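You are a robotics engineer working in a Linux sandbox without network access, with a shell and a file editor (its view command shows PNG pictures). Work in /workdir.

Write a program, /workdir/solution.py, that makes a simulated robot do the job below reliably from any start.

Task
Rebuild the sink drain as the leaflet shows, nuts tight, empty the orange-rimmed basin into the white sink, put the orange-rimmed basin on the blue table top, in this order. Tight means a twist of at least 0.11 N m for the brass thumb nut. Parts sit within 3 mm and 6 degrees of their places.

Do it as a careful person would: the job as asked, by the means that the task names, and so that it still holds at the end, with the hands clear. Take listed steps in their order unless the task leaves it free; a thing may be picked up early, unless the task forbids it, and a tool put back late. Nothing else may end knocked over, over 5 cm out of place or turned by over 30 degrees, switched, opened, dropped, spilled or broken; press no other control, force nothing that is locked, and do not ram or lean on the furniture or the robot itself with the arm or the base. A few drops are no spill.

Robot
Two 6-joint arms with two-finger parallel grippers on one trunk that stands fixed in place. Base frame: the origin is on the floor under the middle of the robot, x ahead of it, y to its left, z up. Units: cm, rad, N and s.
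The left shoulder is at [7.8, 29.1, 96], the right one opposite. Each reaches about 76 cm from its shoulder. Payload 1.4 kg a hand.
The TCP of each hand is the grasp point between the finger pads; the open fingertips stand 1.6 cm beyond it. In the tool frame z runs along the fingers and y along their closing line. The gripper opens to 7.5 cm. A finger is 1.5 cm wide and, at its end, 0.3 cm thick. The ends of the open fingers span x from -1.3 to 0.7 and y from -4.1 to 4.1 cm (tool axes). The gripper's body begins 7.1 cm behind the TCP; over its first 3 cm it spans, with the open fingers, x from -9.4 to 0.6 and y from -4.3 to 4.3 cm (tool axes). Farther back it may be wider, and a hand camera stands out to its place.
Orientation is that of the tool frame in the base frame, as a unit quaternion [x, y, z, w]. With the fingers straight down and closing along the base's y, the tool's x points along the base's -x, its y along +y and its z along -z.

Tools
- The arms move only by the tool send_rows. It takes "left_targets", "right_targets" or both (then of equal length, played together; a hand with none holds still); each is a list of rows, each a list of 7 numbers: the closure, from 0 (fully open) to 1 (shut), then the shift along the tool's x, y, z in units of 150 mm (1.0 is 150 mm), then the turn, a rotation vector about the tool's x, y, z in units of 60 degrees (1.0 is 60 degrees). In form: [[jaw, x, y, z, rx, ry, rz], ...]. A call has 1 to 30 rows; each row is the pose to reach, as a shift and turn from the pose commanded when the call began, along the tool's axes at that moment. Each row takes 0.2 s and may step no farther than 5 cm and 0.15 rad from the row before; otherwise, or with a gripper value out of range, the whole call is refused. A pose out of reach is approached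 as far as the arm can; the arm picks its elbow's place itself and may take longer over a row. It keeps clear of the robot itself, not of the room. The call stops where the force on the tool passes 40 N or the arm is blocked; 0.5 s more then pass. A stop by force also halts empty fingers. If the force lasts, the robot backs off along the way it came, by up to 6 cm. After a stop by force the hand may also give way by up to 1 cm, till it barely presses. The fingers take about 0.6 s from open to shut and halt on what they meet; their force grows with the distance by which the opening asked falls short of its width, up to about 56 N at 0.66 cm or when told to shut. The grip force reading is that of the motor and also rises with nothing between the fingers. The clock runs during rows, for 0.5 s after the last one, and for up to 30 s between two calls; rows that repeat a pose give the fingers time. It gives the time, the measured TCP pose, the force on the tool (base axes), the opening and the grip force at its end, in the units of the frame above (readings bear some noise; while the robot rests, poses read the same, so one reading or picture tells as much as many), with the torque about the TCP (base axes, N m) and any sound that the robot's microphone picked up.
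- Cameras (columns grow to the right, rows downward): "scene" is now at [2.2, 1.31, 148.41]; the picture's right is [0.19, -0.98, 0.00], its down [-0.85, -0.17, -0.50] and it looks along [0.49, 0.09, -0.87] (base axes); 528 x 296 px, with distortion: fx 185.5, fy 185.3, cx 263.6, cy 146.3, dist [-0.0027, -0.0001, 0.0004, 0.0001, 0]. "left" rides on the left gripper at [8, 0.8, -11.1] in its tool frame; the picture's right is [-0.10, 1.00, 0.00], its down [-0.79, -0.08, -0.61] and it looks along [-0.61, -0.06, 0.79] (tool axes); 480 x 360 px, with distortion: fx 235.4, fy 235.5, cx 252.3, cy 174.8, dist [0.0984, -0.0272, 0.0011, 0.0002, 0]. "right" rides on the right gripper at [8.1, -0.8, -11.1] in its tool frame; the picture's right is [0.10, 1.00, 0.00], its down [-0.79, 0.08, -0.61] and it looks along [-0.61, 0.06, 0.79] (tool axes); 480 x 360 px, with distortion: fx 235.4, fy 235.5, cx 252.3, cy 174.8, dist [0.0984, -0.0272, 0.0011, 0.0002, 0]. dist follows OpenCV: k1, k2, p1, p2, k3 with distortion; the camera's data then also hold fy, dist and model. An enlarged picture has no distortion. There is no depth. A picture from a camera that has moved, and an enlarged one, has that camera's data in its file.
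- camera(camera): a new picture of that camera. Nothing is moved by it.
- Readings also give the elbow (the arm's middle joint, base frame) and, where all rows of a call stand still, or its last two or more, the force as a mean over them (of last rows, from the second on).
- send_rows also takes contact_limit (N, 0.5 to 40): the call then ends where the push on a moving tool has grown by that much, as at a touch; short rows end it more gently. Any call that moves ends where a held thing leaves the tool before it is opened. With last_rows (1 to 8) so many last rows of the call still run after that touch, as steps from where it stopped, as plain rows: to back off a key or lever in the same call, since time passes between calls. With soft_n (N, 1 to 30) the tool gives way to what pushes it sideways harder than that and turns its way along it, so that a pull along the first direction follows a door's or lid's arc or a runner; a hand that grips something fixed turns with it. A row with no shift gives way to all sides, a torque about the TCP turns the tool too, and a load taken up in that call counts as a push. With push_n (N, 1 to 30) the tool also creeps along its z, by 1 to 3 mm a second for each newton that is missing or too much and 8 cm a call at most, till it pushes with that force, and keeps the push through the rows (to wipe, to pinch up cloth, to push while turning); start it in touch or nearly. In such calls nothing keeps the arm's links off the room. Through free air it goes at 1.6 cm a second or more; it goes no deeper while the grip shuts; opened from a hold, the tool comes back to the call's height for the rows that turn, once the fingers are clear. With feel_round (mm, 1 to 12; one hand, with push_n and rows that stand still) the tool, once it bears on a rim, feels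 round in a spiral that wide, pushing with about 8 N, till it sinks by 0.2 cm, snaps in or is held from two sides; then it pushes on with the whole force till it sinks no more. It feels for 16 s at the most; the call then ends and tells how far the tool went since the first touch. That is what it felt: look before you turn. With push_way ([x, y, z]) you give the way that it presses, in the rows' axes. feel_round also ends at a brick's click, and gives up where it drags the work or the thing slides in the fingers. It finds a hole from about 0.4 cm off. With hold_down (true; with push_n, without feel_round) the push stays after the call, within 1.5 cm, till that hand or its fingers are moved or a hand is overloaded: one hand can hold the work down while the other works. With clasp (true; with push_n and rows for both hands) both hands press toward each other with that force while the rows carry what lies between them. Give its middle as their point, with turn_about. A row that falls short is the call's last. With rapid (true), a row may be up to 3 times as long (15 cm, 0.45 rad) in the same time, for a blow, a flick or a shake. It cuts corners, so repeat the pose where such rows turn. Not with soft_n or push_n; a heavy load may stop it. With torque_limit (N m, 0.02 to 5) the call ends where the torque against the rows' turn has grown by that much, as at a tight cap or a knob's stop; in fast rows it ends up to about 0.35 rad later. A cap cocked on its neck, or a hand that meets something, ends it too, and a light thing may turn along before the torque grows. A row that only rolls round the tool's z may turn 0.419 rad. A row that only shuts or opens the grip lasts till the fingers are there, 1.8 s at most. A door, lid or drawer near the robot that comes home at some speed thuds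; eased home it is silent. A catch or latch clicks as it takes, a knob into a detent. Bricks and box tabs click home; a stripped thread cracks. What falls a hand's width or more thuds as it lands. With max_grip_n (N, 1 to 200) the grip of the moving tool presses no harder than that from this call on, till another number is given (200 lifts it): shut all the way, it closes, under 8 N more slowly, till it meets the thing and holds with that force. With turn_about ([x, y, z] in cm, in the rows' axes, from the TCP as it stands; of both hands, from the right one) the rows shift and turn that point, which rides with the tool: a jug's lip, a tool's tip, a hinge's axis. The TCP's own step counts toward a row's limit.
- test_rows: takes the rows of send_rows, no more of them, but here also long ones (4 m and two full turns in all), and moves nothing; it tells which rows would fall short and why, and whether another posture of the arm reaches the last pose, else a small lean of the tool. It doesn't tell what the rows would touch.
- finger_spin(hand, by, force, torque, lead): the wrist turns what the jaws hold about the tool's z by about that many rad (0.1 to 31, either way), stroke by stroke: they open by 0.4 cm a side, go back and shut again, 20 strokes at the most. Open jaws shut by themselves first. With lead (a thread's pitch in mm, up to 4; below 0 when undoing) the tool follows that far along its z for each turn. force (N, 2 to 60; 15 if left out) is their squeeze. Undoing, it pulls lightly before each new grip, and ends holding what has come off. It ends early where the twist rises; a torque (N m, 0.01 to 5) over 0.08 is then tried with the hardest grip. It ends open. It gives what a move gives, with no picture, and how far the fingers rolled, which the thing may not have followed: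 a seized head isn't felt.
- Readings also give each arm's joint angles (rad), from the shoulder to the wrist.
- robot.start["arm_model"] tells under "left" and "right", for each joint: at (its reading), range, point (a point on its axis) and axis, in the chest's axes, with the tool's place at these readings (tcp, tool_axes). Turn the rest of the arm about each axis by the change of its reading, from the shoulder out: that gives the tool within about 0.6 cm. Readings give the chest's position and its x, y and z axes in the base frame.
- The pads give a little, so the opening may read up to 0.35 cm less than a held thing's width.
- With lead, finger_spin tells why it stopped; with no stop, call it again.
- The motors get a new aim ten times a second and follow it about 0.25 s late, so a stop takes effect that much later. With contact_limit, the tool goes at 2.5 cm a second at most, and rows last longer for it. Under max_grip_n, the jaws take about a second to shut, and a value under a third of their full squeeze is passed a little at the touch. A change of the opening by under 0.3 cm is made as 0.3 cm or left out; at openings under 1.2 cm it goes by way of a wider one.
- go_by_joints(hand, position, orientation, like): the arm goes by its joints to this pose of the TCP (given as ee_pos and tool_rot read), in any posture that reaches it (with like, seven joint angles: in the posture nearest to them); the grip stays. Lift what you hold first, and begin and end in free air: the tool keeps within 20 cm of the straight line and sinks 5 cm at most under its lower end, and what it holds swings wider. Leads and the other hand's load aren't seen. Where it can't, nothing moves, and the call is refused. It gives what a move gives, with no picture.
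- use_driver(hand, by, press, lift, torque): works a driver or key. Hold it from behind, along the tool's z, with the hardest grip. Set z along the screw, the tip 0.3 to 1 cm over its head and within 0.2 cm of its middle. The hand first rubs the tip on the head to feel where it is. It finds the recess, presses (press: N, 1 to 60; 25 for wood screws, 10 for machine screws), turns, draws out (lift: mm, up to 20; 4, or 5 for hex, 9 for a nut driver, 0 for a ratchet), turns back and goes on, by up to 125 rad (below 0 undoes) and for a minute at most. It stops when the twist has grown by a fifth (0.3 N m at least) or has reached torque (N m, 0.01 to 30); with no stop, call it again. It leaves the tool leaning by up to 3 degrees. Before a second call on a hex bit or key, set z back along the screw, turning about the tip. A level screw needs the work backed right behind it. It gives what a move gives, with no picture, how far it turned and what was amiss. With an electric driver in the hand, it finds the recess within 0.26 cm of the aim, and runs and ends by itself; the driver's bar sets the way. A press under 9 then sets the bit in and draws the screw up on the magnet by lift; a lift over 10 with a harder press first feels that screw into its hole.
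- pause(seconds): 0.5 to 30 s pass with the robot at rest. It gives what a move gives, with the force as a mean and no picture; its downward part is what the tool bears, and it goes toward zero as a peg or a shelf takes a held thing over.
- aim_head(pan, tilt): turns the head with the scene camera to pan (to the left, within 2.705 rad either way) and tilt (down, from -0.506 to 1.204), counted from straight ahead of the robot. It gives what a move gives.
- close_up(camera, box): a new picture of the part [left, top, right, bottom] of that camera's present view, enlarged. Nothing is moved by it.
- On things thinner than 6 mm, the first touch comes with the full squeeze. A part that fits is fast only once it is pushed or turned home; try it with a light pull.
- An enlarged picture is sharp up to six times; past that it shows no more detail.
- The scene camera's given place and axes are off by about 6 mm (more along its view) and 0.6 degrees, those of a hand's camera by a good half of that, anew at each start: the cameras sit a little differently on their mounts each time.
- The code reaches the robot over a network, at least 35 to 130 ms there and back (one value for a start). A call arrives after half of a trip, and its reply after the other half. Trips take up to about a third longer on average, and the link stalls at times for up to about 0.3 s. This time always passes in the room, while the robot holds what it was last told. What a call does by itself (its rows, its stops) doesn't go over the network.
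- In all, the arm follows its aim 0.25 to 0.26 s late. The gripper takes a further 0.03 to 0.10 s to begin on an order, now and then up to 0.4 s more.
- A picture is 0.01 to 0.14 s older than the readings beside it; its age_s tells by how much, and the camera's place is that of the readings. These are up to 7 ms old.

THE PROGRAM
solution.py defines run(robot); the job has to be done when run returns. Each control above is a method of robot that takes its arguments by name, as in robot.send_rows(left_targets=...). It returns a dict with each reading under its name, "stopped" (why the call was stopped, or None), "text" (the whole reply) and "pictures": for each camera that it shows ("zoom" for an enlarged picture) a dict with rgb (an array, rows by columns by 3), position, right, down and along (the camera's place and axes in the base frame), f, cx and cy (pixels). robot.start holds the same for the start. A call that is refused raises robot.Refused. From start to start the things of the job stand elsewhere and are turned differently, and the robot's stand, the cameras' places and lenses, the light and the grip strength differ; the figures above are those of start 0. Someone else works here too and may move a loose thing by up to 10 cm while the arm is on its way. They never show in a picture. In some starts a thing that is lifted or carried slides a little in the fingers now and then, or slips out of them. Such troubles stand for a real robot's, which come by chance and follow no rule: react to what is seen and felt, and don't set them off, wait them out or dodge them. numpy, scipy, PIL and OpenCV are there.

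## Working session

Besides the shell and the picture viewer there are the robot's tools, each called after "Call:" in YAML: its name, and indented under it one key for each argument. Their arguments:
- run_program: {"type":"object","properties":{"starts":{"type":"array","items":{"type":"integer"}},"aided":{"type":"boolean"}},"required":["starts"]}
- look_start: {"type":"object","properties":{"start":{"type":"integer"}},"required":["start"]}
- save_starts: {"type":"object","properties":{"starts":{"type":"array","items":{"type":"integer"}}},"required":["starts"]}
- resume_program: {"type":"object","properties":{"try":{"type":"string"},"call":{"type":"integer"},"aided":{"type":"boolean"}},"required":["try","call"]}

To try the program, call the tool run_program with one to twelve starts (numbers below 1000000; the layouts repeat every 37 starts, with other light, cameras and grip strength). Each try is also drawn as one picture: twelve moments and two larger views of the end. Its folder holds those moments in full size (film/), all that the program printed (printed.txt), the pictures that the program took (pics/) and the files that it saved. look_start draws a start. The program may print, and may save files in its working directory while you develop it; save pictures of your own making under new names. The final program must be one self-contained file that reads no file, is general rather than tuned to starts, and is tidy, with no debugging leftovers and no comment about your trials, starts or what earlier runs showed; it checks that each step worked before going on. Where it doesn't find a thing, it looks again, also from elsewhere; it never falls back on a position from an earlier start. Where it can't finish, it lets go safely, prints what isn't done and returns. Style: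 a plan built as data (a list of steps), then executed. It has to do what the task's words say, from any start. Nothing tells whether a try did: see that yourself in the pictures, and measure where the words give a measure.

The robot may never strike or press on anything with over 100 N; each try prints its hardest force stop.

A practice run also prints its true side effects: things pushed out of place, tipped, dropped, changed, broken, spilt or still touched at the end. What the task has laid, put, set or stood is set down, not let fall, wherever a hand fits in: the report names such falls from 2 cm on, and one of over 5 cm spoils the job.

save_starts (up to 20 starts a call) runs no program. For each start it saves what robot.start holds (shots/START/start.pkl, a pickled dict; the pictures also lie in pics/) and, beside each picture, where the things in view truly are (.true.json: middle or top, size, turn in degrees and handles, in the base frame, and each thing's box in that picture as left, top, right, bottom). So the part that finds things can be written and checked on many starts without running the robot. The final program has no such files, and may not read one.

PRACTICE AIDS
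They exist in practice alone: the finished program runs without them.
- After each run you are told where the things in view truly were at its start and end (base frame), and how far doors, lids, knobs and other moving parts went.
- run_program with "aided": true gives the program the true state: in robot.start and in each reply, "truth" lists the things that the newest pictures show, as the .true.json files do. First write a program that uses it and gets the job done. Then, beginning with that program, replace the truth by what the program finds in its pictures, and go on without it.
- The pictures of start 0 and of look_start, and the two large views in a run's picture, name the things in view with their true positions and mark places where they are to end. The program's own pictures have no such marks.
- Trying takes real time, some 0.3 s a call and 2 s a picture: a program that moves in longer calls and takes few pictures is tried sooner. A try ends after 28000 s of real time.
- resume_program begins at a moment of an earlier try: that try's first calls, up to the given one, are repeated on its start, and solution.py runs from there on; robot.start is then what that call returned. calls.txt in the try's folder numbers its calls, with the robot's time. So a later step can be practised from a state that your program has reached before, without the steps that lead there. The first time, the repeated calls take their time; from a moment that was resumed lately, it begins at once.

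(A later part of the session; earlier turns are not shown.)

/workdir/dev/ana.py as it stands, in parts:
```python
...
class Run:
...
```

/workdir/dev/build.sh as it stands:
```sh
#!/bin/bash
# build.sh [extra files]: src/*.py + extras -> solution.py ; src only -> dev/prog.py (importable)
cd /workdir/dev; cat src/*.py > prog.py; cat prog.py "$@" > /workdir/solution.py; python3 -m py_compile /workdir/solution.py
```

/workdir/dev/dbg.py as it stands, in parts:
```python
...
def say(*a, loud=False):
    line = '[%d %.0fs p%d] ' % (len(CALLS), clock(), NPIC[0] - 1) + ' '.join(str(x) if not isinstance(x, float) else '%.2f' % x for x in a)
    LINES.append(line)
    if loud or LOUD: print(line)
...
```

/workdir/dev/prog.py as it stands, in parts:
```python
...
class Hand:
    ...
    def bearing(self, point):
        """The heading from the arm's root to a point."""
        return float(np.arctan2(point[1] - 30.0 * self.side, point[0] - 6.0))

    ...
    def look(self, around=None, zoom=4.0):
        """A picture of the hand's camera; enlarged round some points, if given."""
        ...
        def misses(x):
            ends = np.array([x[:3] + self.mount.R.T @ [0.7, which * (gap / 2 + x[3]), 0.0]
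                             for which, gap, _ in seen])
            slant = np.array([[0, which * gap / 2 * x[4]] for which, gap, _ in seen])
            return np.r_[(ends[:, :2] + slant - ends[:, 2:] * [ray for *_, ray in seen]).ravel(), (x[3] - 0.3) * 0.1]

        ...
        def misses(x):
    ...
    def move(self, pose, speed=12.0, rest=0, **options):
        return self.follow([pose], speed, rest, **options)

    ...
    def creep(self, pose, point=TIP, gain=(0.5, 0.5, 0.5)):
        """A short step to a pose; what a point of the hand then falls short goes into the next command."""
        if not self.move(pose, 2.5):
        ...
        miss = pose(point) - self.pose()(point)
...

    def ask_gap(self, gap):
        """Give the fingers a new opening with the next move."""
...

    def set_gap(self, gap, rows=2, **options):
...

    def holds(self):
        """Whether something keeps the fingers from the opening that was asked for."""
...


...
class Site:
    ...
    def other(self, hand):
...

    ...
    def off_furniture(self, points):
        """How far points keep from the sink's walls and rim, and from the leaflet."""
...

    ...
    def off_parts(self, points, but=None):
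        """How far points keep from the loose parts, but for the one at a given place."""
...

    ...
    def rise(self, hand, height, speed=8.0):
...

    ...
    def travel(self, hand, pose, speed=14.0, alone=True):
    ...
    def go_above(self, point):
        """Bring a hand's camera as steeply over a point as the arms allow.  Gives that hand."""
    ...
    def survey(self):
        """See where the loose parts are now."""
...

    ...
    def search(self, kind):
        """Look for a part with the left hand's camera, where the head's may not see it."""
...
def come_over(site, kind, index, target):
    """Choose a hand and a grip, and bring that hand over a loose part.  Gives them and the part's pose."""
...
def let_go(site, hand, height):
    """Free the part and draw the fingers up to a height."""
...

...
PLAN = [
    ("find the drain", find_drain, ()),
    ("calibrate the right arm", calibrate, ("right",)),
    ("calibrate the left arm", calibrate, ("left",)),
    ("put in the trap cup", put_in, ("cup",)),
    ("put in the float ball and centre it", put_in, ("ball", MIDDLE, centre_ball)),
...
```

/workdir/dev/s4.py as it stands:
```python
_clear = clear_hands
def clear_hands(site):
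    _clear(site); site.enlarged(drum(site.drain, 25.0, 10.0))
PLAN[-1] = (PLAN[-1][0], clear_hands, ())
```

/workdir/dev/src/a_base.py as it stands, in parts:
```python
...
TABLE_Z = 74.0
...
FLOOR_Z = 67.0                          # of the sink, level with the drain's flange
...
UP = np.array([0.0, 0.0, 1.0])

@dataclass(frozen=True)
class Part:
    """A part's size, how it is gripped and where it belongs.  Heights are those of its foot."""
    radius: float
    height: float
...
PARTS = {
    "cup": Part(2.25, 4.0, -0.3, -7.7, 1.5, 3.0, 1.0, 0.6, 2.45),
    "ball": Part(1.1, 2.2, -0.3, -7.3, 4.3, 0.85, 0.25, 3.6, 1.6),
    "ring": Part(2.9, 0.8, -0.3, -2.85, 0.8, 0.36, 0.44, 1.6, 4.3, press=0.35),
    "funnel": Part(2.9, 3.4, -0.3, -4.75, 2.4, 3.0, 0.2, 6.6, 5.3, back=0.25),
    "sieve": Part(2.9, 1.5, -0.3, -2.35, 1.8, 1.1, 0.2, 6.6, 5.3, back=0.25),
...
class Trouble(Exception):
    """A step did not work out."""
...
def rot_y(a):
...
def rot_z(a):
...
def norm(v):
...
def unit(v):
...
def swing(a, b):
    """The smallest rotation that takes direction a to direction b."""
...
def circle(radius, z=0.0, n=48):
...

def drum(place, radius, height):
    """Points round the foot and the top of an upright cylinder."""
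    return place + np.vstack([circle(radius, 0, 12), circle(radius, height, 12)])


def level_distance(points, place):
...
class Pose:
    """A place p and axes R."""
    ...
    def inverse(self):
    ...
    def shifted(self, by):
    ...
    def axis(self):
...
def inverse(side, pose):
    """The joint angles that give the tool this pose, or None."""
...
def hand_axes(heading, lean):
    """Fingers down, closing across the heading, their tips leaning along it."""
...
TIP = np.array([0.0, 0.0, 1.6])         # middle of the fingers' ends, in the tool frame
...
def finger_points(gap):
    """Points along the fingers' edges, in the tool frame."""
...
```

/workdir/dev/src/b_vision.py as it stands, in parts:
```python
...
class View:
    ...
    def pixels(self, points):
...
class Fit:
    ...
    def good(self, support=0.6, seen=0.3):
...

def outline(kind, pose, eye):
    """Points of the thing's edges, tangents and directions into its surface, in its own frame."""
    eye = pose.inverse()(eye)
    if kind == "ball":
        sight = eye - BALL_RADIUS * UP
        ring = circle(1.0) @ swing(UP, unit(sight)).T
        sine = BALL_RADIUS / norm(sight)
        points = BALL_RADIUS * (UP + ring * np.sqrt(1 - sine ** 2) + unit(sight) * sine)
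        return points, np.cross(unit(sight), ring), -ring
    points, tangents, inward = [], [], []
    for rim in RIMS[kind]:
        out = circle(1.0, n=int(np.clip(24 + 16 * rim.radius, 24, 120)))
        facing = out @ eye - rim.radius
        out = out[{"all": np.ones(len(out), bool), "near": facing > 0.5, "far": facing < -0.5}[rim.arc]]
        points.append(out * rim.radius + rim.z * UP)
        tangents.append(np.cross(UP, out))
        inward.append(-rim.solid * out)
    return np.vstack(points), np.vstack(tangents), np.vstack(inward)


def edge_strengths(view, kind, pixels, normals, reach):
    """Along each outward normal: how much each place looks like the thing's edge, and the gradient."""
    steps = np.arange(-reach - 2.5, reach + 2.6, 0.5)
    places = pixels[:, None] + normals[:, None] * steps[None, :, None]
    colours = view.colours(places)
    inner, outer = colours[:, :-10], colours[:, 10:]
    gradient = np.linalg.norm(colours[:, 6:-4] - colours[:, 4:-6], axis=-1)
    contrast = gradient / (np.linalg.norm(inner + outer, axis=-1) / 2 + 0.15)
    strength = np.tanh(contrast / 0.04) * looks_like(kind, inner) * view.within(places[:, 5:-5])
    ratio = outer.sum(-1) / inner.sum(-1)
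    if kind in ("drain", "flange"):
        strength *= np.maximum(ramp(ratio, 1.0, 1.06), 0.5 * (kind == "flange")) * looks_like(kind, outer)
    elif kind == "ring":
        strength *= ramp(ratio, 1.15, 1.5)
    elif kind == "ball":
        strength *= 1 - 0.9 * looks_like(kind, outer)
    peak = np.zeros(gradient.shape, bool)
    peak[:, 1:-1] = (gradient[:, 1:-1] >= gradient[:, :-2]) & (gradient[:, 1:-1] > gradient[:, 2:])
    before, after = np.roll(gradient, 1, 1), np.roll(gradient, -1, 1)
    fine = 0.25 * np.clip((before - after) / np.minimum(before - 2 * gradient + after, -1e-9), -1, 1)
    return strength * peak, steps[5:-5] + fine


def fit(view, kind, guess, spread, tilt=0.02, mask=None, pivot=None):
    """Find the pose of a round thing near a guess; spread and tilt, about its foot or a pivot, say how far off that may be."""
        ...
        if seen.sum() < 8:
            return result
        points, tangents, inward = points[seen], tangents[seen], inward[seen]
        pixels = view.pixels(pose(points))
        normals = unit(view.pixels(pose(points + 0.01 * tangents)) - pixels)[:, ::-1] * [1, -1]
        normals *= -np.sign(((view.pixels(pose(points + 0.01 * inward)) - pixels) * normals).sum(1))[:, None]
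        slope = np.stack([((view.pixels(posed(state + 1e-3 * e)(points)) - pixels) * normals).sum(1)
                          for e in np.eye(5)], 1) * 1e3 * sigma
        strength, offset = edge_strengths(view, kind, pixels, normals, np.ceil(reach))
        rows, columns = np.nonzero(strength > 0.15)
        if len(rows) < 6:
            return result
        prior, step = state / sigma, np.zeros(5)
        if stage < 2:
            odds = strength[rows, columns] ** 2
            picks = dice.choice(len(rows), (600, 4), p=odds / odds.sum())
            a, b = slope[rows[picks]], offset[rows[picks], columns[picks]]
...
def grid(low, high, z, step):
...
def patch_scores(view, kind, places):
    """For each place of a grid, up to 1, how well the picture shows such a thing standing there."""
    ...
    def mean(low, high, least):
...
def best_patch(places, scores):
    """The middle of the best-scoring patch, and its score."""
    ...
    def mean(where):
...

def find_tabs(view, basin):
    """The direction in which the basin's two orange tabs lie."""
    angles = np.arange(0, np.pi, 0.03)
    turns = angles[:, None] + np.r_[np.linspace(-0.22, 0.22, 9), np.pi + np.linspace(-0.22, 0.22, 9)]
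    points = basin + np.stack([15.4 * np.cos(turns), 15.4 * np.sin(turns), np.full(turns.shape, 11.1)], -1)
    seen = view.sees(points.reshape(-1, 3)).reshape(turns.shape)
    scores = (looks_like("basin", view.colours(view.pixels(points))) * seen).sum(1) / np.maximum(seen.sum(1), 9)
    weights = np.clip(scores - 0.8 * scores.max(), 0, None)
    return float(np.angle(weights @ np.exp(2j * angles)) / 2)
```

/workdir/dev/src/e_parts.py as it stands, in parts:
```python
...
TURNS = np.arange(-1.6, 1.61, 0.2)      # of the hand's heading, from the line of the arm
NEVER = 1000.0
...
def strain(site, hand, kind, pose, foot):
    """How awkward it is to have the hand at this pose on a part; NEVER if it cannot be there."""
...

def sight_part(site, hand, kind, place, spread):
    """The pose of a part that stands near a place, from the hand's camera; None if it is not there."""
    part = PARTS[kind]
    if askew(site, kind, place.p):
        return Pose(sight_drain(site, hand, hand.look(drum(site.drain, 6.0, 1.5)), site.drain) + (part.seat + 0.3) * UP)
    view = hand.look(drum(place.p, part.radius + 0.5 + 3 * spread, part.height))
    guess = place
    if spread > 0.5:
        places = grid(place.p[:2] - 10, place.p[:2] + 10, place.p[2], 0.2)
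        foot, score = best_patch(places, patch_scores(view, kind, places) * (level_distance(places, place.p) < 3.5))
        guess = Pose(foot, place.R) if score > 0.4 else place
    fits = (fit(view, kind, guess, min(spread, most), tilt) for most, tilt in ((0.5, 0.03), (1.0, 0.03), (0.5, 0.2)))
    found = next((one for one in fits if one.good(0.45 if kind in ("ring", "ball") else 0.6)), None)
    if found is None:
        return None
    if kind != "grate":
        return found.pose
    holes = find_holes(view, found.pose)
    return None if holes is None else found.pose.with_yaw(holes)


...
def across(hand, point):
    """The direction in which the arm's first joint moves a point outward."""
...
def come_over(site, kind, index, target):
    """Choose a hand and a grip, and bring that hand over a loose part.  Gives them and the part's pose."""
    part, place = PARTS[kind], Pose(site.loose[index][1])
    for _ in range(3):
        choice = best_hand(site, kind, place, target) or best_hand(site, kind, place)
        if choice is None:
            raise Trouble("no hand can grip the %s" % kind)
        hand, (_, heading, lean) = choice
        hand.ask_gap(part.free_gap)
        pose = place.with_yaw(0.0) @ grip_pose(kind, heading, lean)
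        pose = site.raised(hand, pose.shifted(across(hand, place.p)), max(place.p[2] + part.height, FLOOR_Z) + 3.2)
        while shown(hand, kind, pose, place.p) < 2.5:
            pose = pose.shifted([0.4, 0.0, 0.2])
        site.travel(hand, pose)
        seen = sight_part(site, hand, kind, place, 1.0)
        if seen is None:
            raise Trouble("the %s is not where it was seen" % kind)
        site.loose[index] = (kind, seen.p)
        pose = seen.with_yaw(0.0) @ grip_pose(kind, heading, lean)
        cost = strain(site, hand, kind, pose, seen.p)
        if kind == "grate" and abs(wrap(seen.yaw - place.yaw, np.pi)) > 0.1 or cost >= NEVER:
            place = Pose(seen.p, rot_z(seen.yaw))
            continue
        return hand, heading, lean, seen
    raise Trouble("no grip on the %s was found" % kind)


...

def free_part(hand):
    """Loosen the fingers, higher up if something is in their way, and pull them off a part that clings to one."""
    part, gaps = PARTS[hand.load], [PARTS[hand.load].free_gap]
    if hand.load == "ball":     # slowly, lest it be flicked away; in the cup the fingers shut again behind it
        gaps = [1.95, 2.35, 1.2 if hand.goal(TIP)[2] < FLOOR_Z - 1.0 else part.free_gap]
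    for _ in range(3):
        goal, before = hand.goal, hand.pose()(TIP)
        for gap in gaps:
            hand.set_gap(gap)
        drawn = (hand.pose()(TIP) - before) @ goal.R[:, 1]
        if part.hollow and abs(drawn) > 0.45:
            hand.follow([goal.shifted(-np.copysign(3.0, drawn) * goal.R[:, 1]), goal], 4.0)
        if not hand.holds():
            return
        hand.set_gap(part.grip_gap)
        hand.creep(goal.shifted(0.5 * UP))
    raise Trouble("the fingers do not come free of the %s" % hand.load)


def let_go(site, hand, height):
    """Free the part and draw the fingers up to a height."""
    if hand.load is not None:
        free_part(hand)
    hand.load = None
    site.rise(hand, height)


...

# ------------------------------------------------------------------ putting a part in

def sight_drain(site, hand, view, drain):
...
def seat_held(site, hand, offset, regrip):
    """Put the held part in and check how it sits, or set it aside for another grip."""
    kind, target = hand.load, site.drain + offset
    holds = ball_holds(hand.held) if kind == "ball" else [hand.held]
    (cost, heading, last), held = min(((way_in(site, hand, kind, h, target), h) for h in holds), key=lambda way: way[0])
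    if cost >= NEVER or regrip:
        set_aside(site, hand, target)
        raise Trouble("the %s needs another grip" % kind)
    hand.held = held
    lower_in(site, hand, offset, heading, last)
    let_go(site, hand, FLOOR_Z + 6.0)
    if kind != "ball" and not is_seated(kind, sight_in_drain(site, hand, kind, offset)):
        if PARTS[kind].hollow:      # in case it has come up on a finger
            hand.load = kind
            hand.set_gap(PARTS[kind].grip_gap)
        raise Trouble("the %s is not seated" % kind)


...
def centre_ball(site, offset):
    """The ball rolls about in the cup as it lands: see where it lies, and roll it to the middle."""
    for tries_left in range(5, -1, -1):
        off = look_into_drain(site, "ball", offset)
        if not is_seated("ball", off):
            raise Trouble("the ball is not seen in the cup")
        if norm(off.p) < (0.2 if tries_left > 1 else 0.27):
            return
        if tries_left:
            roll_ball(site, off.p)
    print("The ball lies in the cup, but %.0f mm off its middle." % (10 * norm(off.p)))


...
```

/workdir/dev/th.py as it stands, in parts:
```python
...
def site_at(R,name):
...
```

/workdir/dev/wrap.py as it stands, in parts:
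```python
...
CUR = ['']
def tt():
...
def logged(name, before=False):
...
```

View /workdir/m.png

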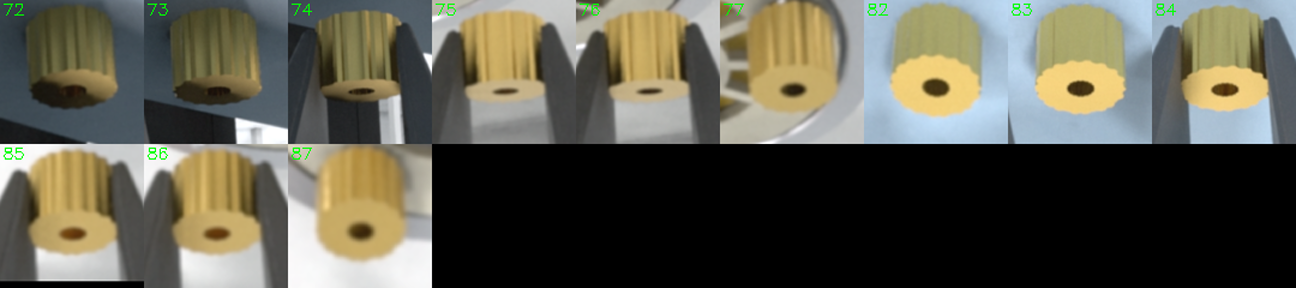

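```bash
cd /workdir/dev
python3 - <<'E'
p='src/b_vision.py'; s=open(p).read()
s=s.replace('''

@dataclass
class Fit:''','''
# the parts that can fall over: points of their hulls, and the tilt at which they lie on their sides
HULLS = {"cup": drum(0.0, 2.1, 4.0, 36), "nut": drum(0.0, 0.88, 1.4, 36),
         "funnel": np.vstack([circle(1.2), drum(2.7 * UP, 2.9, 0.7, 36)])}
LYING = {"cup": np.pi / 2, "nut": np.pi / 2, "funnel": 1.0}


@dataclass
class Fit:''')
s=s.replace('''def outline(kind, pose, eye):
    """Points of the thing's edges, tangents and directions into its surface, in its own frame."""
    eye = pose.inverse()(eye)
''','''def fallen(kind, pose):
    return kind in HULLS and pose.tilt > 0.7


def silhouette(corners, eye):
    """Even points round a convex body as an eye sees it, with tangents and directions into it."""
    rays = (corners - eye) @ swing(UP, unit(corners.mean(0) - eye))
    loop = corners[ConvexHull(rays[:, :2] / rays[:, 2:]).vertices]
    loop = np.vstack([loop, loop[:1]])
    run = np.r_[0, np.cumsum(np.linalg.norm(np.diff(loop, axis=0), axis=1))]
    points, ahead = (np.transpose([np.interp(np.arange(72) * run[-1] / 72 + more, run, x) for x in loop.T]) for more in (0, 0.01))
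    return points, unit(ahead - points), unit(corners.mean(0) - points)


def outline(kind, pose, eye):
    """Points of the thing's edges, tangents and directions into its surface, in its own frame."""
    eye = pose.inverse()(eye)
    if fallen(kind, pose):
        return silhouette(HULLS[kind], eye)
''')
s=s.replace('def edge_strengths(view, kind, pixels, normals, reach):','def edge_strengths(view, kind, pose, pixels, normals, reach):')
s=s.replace('''    elif kind == "ball":
        strength *=''','''    elif kind == "ball" or fallen(kind, pose):
        strength *=''')
s=s.replace('edge_strengths(view, kind, pixels, normals, np.ceil(reach))','edge_strengths(view, kind, pose, pixels, normals, np.ceil(reach))')
s=s.replace('''def find_tabs(''','''def on_its_head(view, kind, pose):
    """Whether this is a nut that shows the wide mouth of its underside."""
    colours = np.log([view.colours(view.pixels(pose(circle(radius, PARTS["nut"].height)))) for radius in (0.36, 0.56)])
    inner, outer = np.tanh(np.linalg.norm(colours - np.median(colours[1], 0), axis=-1) / 0.25).mean(1)
    return kind == "nut" and inner - outer > 0.4


def find_tabs(''')
open(p,'w').write(s)

p='src/a_base.py'; s=open(p).read()
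s=s.replace('''def drum(place, radius, height):
    """Points round the foot and the top of an upright cylinder."""
    return place + np.vstack([circle(radius, 0, 12), circle(radius, height, 12)])''','''def drum(place, radius, height, n=12):
    """Points round the foot and the top of an upright cylinder."""
    return place + np.vstack([circle(radius, 0, n), circle(radius, height, n)])''')
s=s.replace('''    "ball": Part(''','''    "fallen cup": Part(2.25, 4.0, 0.0, 0.0, 0.0, 2.0, 0.9, 6.2, 3.7),
    "ball": Part(''')
open(p,'w').write(s)

p='src/e_parts.py'; s=open(p).read()
s=s.replace('''def sight_part(site, hand, kind, place, spread):''','''def spot_near(view, kind, foot, reach):
    """Where the picture has a part's colour, within reach of where its foot is thought to be."""
    places = grid(foot[:2] - 12, foot[:2] + 12, foot[2], 0.2)
    spot, score = best_patch(places, patch_scores(view, kind, places) * (level_distance(places, foot) < reach))
    return spot if score > 0.4 else foot


def sight_part(site, hand, kind, place, spread):''')
s=s.replace('''    guess = place
    if spread > 0.5:
        places = grid(place.p[:2] - 10, place.p[:2] + 10, place.p[2], 0.2)
        foot, score = best_patch(places, patch_scores(view, kind, places) * (level_distance(places, place.p) < 3.5))
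        guess = Pose(foot, place.R) if score > 0.4 else place
''','''    guess = Pose(spot_near(view, kind, place.p, 3.5), place.R) if spread > 0.5 else place
''')
s=s.replace('''    if found is None:
        return None
    if kind != "grate":''','''    if found is None or spread > 0.5 and on_its_head(view, kind, found.pose):
        return None
    if kind != "grate":''')
s=s.replace('''        if seen is None:
            raise Trouble("the %s is not where it was seen" % kind)
        site.loose[index]''','''        if seen is None:
            if kind in HULLS:
                stand_up(site, kind, index)
            raise Trouble("the %s does not stand where it was seen" % kind)
        site.loose[index]''')
a=s.index('def free_part'); b=s.index('def let_go')
s=s[:a]+'''def free_part(hand):
    """Loosen the fingers, higher up if something is in their way."""
    part, gaps = PARTS[hand.load], [PARTS[hand.load].free_gap]
    if hand.load == "ball":     # slowly, lest it be flicked away; in the cup the fingers shut again behind it
        gaps = [1.95, 2.35, 1.2 if hand.goal(TIP)[2] < FLOOR_Z - 1.0 else part.free_gap]
    for _ in range(3):
        for gap in gaps:
            hand.set_gap(gap)
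        if not hand.holds():
            return
        hand.set_gap(part.grip_gap)
        hand.creep(hand.goal.shifted(0.5 * UP))
    raise Trouble("the fingers do not come free of the %s" % hand.load)


'''+s[b:]
s=s.replace('''        if PARTS[kind].hollow:      # in case it has come up on a finger
            hand.load = kind
            hand.set_gap(PARTS[kind].grip_gap)
''','')
s=s.replace('''    for tries_left in range(5, -1, -1):''','''    for tries_left in range(8, -1, -1):''')
s=s.replace('''(0.2 if tries_left > 1 else 0.27)''','''np.interp(tries_left, (0, 5), (0.27, 0.15))''')
s=s.replace('''# ------------------------------------------------------------------ putting a part in
''','''# ------------------------------------------------------------------ standing a fallen part up

LEAN_RANGE = (-0.5, 0.8)        # of fingers whose ends are at the table
WAISTS = {"cup": 2.0, "funnel": 3.05, "nut": 0.7}       # how far from its foot a fallen part is gripped


def resting(kind, R, spot):
    """The pose of a part so turned that rests on the ground, its middle over a spot."""
    return Pose(spot - R @ HULLS[kind].mean(0) * [1, 1, 0] - (HULLS[kind] @ R[2]).min() * UP, R)


def over_ground(pose, spot):
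    return pose.shifted(UP * max(0.0, spot[2] + 0.1 - pose(finger_points(4.0))[:, 2].min()))


def sight_fallen(site, kind, spot, pointing):
    """The pose of a part that has fallen over near a spot, or None.  Ends that look alike are told by where its top should point."""
    view = site.go_above(spot).look(drum(spot, PARTS[kind].radius + 4.0, PARTS[kind].height))
    spot = spot_near(view, kind, spot, 5.0)
    upright = fit(view, kind, Pose(spot), 0.5, 0.03)
    if upright.good(0.65):
        return resting(kind, rot_y(np.pi), upright.pose.p) if on_its_head(view, kind, upright.pose) else None
    ways = [rot_z(pointing + yaw) @ rot_y(LYING[kind]) for yaw in np.arange(-3, 3, 0.4) if kind == "funnel" or abs(yaw) < 1.5]
    found = max((fit(view, kind, resting(kind, R, spot), 0.5, (0.15, 0.02)) for R in ways + [rot_y(np.pi)]),
                key=lambda one: one.support)
    return found.pose if found.good(0.5) else None


def turning_grips(hand, kind, place, spot):
    """Grips across a fallen part: the hand's pose, its lean, and the lean that brings the part nearest to upright."""
    pointing = np.arctan2(place.axis[1], place.axis[0])
    ways = [(pointing, place.tilt), (pointing + np.pi, -place.tilt)]
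    if place.tilt > 2.5:
        ways = [(heading, tilt) for heading in hand.bearing(spot) + TURNS for tilt in (np.pi, -np.pi)]
    pads = TIP - min(0.9, 0.4 * PARTS[kind].radius) * np.array([0.4, 0.0, 1.0])
    return [(over_ground(Pose(place(WAISTS[kind] * UP), hand_axes(heading, lean)) @ Pose(-pads), spot),
             lean, np.clip(lean + tilt, *LEAN_RANGE)) for heading, tilt in ways for lean in np.linspace(*LEAN_RANGE, 14)]


def turning_place(site, hand, name, lean):
    """A free spot on the table and a heading at which the hand can lean as asked, and far the other way too."""
    def cost(spot, heading):
        strains = [strain(site, hand, name, over_ground(Pose(spot, hand_axes(heading, one)) @ Pose(-TIP), spot), spot)
                   for one in (lean, *LEAN_RANGE)]
        return strains[0] + np.minimum(strains, 5.0).sum()

    spots = [spot for spot in grid((30, site.drain[1] + 24), (47, site.drain[1] + 54), TABLE_Z, 4.0).reshape(-1, 3)
             if min(site.off_parts(spot[None]), site.off_furniture(spot[None])) > PARTS[name].radius + 3.0]
    return min(((cost(spot, heading), heading, spot) for spot in spots for heading in hand.bearing(spot) + TURNS[2::3]),
               key=lambda choice: choice[0], default=(NEVER, None, None))


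def turn_over(site, kind, place, spot):
    """Grip a fallen part with the fingers leaning one way, and set it down with them leaning the other.  Gives how and where."""
    hand, name = site.hands["left"], "fallen cup" if kind == "cup" else kind
    cost, grip, lean = min(((strain(site, hand, name, pose, spot) - 8.0 * abs(last - first), pose, last)
                            for pose, first, last in turning_grips(hand, kind, place, spot)), key=lambda choice: choice[0])
    more, heading, goal = turning_place(site, hand, name, lean)
    if max(cost, more) > NEVER / 2:
        raise Trouble("the fallen %s cannot be turned upright" % kind)
    size = 2 * PARTS[kind].radius
    hand.ask_gap(PARTS[name].free_gap)
    site.travel(hand, grip.shifted(UP * (size + 2.0) + 0.8 * across(hand, spot)))
    for height in np.linspace(size + 1.0, -0.15, int(size) + 4):
        hand.creep(grip.shifted(UP * height + 0.2 * max(0.0, height - size / 2) * across(hand, spot)), gain=(0.5, 0.5, 0.3))
        if height == size + 1.0:
            seen = fit(hand.look(drum(spot, size / 2 + 2.0, size)), kind, place, 0.5, 0.02)
            if seen.good(0.5):
                grip, place = grip.shifted(seen.pose.p - place.p), seen.pose
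    hand.load, hand.held = name, hand.pose().inverse() @ place
    hand.set_gap(PARTS[name].grip_gap, max_grip_n=200)
    try:
        hand.move(grip.shifted(2.5 * UP), 4.0)
        turned = resting(kind, hand_axes(heading, lean) @ hand.held.R, goal)
        site.travel(hand, over_ground(turned @ hand.held.inverse(), goal).shifted(2.5 * UP), 9.0)
        for height in (0.7, 0.6, 0.5, 0.4, 0.3):
            hand.creep(hand.goal.shifted(-height * UP), gain=(0.5, 0.5, 0.3))
    finally:
        hand.set_gap(PARTS[name].free_gap)
        hand.load = None
        site.rise(hand, TABLE_Z + size + 2.0)
    return turned, goal


def stand_up(site, kind, index):
    """If a loose part lies on its side or stands on its head, turn it bit by bit till it is upright."""
    spot, pointing = site.loose[index][1], site.hands["left"].bearing(site.loose[index][1]) + np.pi
    for _ in range(6):
        place = sight_fallen(site, kind, spot, pointing)
        if place is None:
            return
        spot = np.r_[place(HULLS[kind].mean(0))[:2], spot[2]]
        del site.loose[index]
        turned, spot = turn_over(site, kind, place, spot)
        site.loose.insert(index, (kind, spot))
        pointing = np.arctan2(turned.axis[1], turned.axis[0])


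# ------------------------------------------------------------------ putting a part in
''')
open(p,'w').write(s)
E
./build.sh dbg.py wrap.py s4.py; cat fake.py | head -50
```

```text
from th import *
class Fake:
    """ideal kinematic link: records the joint path"""
    def __init__(s,site):
        s.site=site; s.first=site.link.first; s.last=dict(site.link.last); s.path=[]
        site.link=s
        for h in site.hands.values(): h.link=s
    def call(s,ctl,**a):
        for n,h in s.site.hands.items():
            rows=a.get(n+'_targets')
            if not rows: continue
            prev=h.command
            for r in rows:
                P=h.command@Pose(np.array(r[1:4])*15,turn(np.array(r[4:])*np.pi/3))
                for p in prev.steps_to(P,1.0,0.05):
                    q=inverse(h.side,p)
                    if q is not None: s.path.append((n,q,h.load))
                prev=P
            s.last[n+'_ee_pos']=P.p; s.last[n+'_tool_rot']=Rotation.from_matrix(P.R).as_quat()
            if q is not None: s.last[n+'_joint angles']=np.insert(q,2,0)
            s.last[n+'_finger_gap']=FULL_GAP*(1-rows[-1][0])
        s.last.update(stopped=None,text=''); return s.last
    def worst(s):
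        site=s.site; w=[99,99,99]
        for n,q,load in s.path:
            h=site.hands[n]; pts=wrist_points(h.side,q)+h.errors[6:9]; T=h.true_pose(q)
            w=np.minimum(w,[site.off_tap(pts),site.before_leaflet(pts).min(),site.off_tap(T(HAND_POINTS))])
        s.path=[]; return w
```

```bash
cd /workdir/dev; cat > g23.py <<'E'
from th import *
import time
R=Run('53.82'); site=site_at(R,'3'); h=site.hands['left']
for hh in site.hands.values(): hh.failed=[]
print(site.drain,[(k,p[:2].round()) for k,p in site.loose])
for name in ('nut','fallen cup','funnel'):
    for lean in (-0.5,0.8):
        t=time.time(); print(name,lean,turning_place(site,h,name,lean),'%.1fs'%(time.time()-t))
site.loose=[]
for kind in ('nut','funnel'):
  for spot in ([30,40,74],[45,25,74],[55,30,74],[52,48,74],[38,9,67],[48,7,67],[34,-6,67]):
    spot=np.array(spot,float); out=[]
    for yaw in np.arange(0,6.2,0.785):
        place=resting(kind,rot_z(yaw)@rot_y(LYING[kind]),spot)
        c,a,b=min((strain(site,h,kind,p,spot)-8*abs(b-a),a,b) for p,a,b in turning_grips(h,kind,place,spot))
        out.append('--' if c>500 else '%.1f>%.1f'%(a,b))
    print(kind,spot,out)
E
python3 g23.py
```

```text
[42.39 -0.47 67.  ] [('grate', array([40., 43.])), ('sieve', array([24., 41.])), ('funnel', array([54., 18.])), ('cup', array([40., 28.])), ('ring', array([27., 23.])), ('ball', array([36., 17.])), ('nut', array([40., 23.])), ('nut', array([47., 21.]))]
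nut -0.5 (np.float64(0.5261279584807502), np.float64(1.230809271469913), array([30.  , 47.53, 74.  ])) 0.3s
nut 0.8 (np.float64(0.6022117442226063), np.float64(0.05547249579820901), array([34.  , 51.53, 74.  ])) 0.3s
fallen cup -0.5 (np.float64(0.5323953920716947), np.float64(1.230809271469913), array([30.  , 47.53, 74.  ])) 0.1s
fallen cup 0.8 (np.float64(1.1651861762150852), np.float64(1.230809271469913), array([30.  , 47.53, 74.  ])) 0.1s
funnel -0.5 (np.float64(0.5344281264191947), np.float64(1.3311671460609062), array([30.  , 51.53, 74.  ])) 0.0s
funnel 0.8 (np.float64(1.1712843792575853), np.float64(1.3311671460609062), array([30.  , 51.53, 74.  ])) 0.0s
nut [30. 40. 74.] ['-0.5>0.8', '-0.5>0.8', '-0.5>0.8', '0.8>-0.5', '0.2>-0.5', '0.8>-0.5', '0.8>-0.5', '-0.5>0.8']
nut [45. 25. 74.] ['-0.3>0.8', '-0.5>0.8', '0.8>-0.5', '0.8>-0.5', '0.8>-0.5', '0.8>-0.5', '-0.5>0.8', '-0.4>0.8']
nut [55. 30. 74.] ['0.2>0.8', '0.4>0.8', '-0.5>0.8', '0.8>-0.5', '0.8>-0.5', '0.8>-0.5', '0.8>-0.5', '0.4>0.8']
nut [52. 48. 74.] ['0.0>0.8', '0.0>0.8', '-0.2>0.8', '0.8>-0.5', '0.8>-0.5', '0.8>-0.5', '0.8>-0.5', '-0.1>0.8']
nut [38.  9. 67.] ['0.0>0.8', '0.4>-0.5', '0.4>-0.5', '0.4>-0.5', '0.5>-0.5', '0.8>-0.5', '-0.5>0.8', '-0.4>0.8']
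nut [48.  7. 67.] ['-0.1>0.8', '0.3>-0.5', '0.4>-0.5', '0.4>-0.5', '0.8>-0.5', '0.8>-0.5', '-0.2>0.8', '0.0>0.8']
nut [34. -6. 67.] ['-0.3>0.8', '0.8>-0.5', '0.8>-0.5', '0.4>-0.5', '0.3>-0.5', '0.3>-0.5', '-0.1>0.8', '-0.1>0.8']
funnel [30. 40. 74.] ['-0.3>0.7', '-0.3>0.7', '-0.3>0.7', '0.5>-0.5', '0.1>-0.5', '0.5>-0.5', '0.5>-0.5', '-0.3>0.7']
funnel [45. 25. 74.] ['-0.2>0.8', '-0.3>0.7', '0.5>-0.5', '0.5>-0.5', '0.5>-0.5', '0.5>-0.5', '-0.3>0.7', '-0.3>0.7']
funnel [55. 30. 74.] ['0.3>0.8', '0.4>0.8', '-0.3>0.7', '0.5>-0.5', '0.5>-0.5', '0.5>-0.5', '0.5>-0.5', '0.4>0.8']
funnel [52. 48. 74.] ['0.1>0.8', '0.1>0.8', '-0.1>0.8', '0.5>-0.5', '0.5>-0.5', '0.5>-0.5', '0.5>-0.5', '-0.1>0.8']
funnel [38.  9. 67.] ['-0.2>0.8', '0.2>-0.5', '0.5>-0.5', '0.2>-0.5', '0.5>-0.5', '0.7>-0.3', '-0.3>0.7', '-0.3>0.7']
funnel [48.  7. 67.] ['0.0>0.8', '0.4>-0.5', '0.5>-0.5', '0.5>-0.5', '0.5>-0.5', '0.5>-0.5', '-0.2>0.8', '0.1>0.8']
funnel [34. -6. 67.] ['-0.2>0.8', '0.5>-0.5', '0.5>-0.5', '0.4>-0.5', '0.4>-0.5', '0.4>-0.5', '-0.1>0.8', '0.0>0.8']
```

```bash
cd /workdir/dev; cat > t_tip.py <<'E'
for _n in 'turn_over'.split(): logged(_n, True)
for _n in 'sight_fallen turning_place'.split(): logged(_n)
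class Fool(Pose):
    tilt = np.pi
def tip(site, kind, twice):
    global turning_place
    CUR[0] = kind; rng = np.random.default_rng(int(site.drain[0] * 1000))
    site.survey(); left = site.hands['left']
    index = min((norm(f - [40, 35, 74]), k) for k, (o, f) in enumerate(site.loose) if o == kind)[1]
    right = site.hands.pop('right'); site.other = lambda h: right
    try: hand, heading, lean, place = come_over(site, kind, index, None)
    finally: site.hands['right'] = right; del site.other
    real = turning_place
    def random_place(site, hand, name, lean):
        for _ in range(400):
            spot = np.array([rng.uniform(26, 56), site.drain[1] + rng.uniform(23, 52), TABLE_Z]); heading = hand.bearing(spot) + rng.uniform(-1.5, 1.5)
            if min(site.off_parts(spot[None]), site.off_furniture(spot[None])) > PARTS[name].radius + 3.0 and strain(site, hand, name, over_ground(Pose(spot, hand_axes(heading, lean)) @ Pose(-TIP), spot), spot) < 3: return 0, heading, spot
        return real(site, hand, name, lean)
    turning_place = random_place
    try:
        del site.loose[index]
        turned, spot = turn_over(site, kind, Fool(place.p), np.r_[place.p[:2], TABLE_Z])
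        if twice:
            place = sight_fallen(site, kind, spot, np.arctan2(-turned.axis[1], -turned.axis[0]))
            if place is not None: turn_over(site, kind, place, np.r_[place(HULLS[kind].mean(0))[:2], TABLE_Z])
    finally: turning_place = real
    say('TIPPED', tt(), loud=True)
    for n in range(4):
        site.survey()
        try:
            if site.misses(kind): site.search(kind)
            ks = [k for k, (o, f) in enumerate(site.loose) if o == kind]
            for k in ks[::-1]: come_over(site, kind, k, None)
            say('UPRIGHT', len(ks), tt(), loud=True); return
        except Trouble as t:
            for one in site.hands.values(): let_go(site, one, one.goal(TIP)[2] + 2.0)
def safe(site, *a):
    try: tip(site, *a)
    except Trouble as t: say('TIP FAILED', t, loud=True)
PLAN[3:] = [('tip nut', safe, ('nut', False)), ('tip cup', safe, ('cup', False)), ('tip funnel', safe, ('funnel', False)), ('tip nut', safe, ('nut', True)), ('tip cup', safe, ('cup', True))]
BY_START = {16: [0, 1, 2, 3, 4, 5], 17: [0, 1, 2, 3, 4, 5], 18: [0, 1, 2, 5, 6], 19: [0, 1, 2, 5, 6], 0: [0, 1, 2, 3, 7], 1: [0, 1, 2, 3, 7], 2: [0, 1, 2, 4, 6], 3: [0, 1, 2, 3, 4, 5]}
E
./build.sh dbg.py wrap.py t_tip.py
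```

```text
(no output)
```

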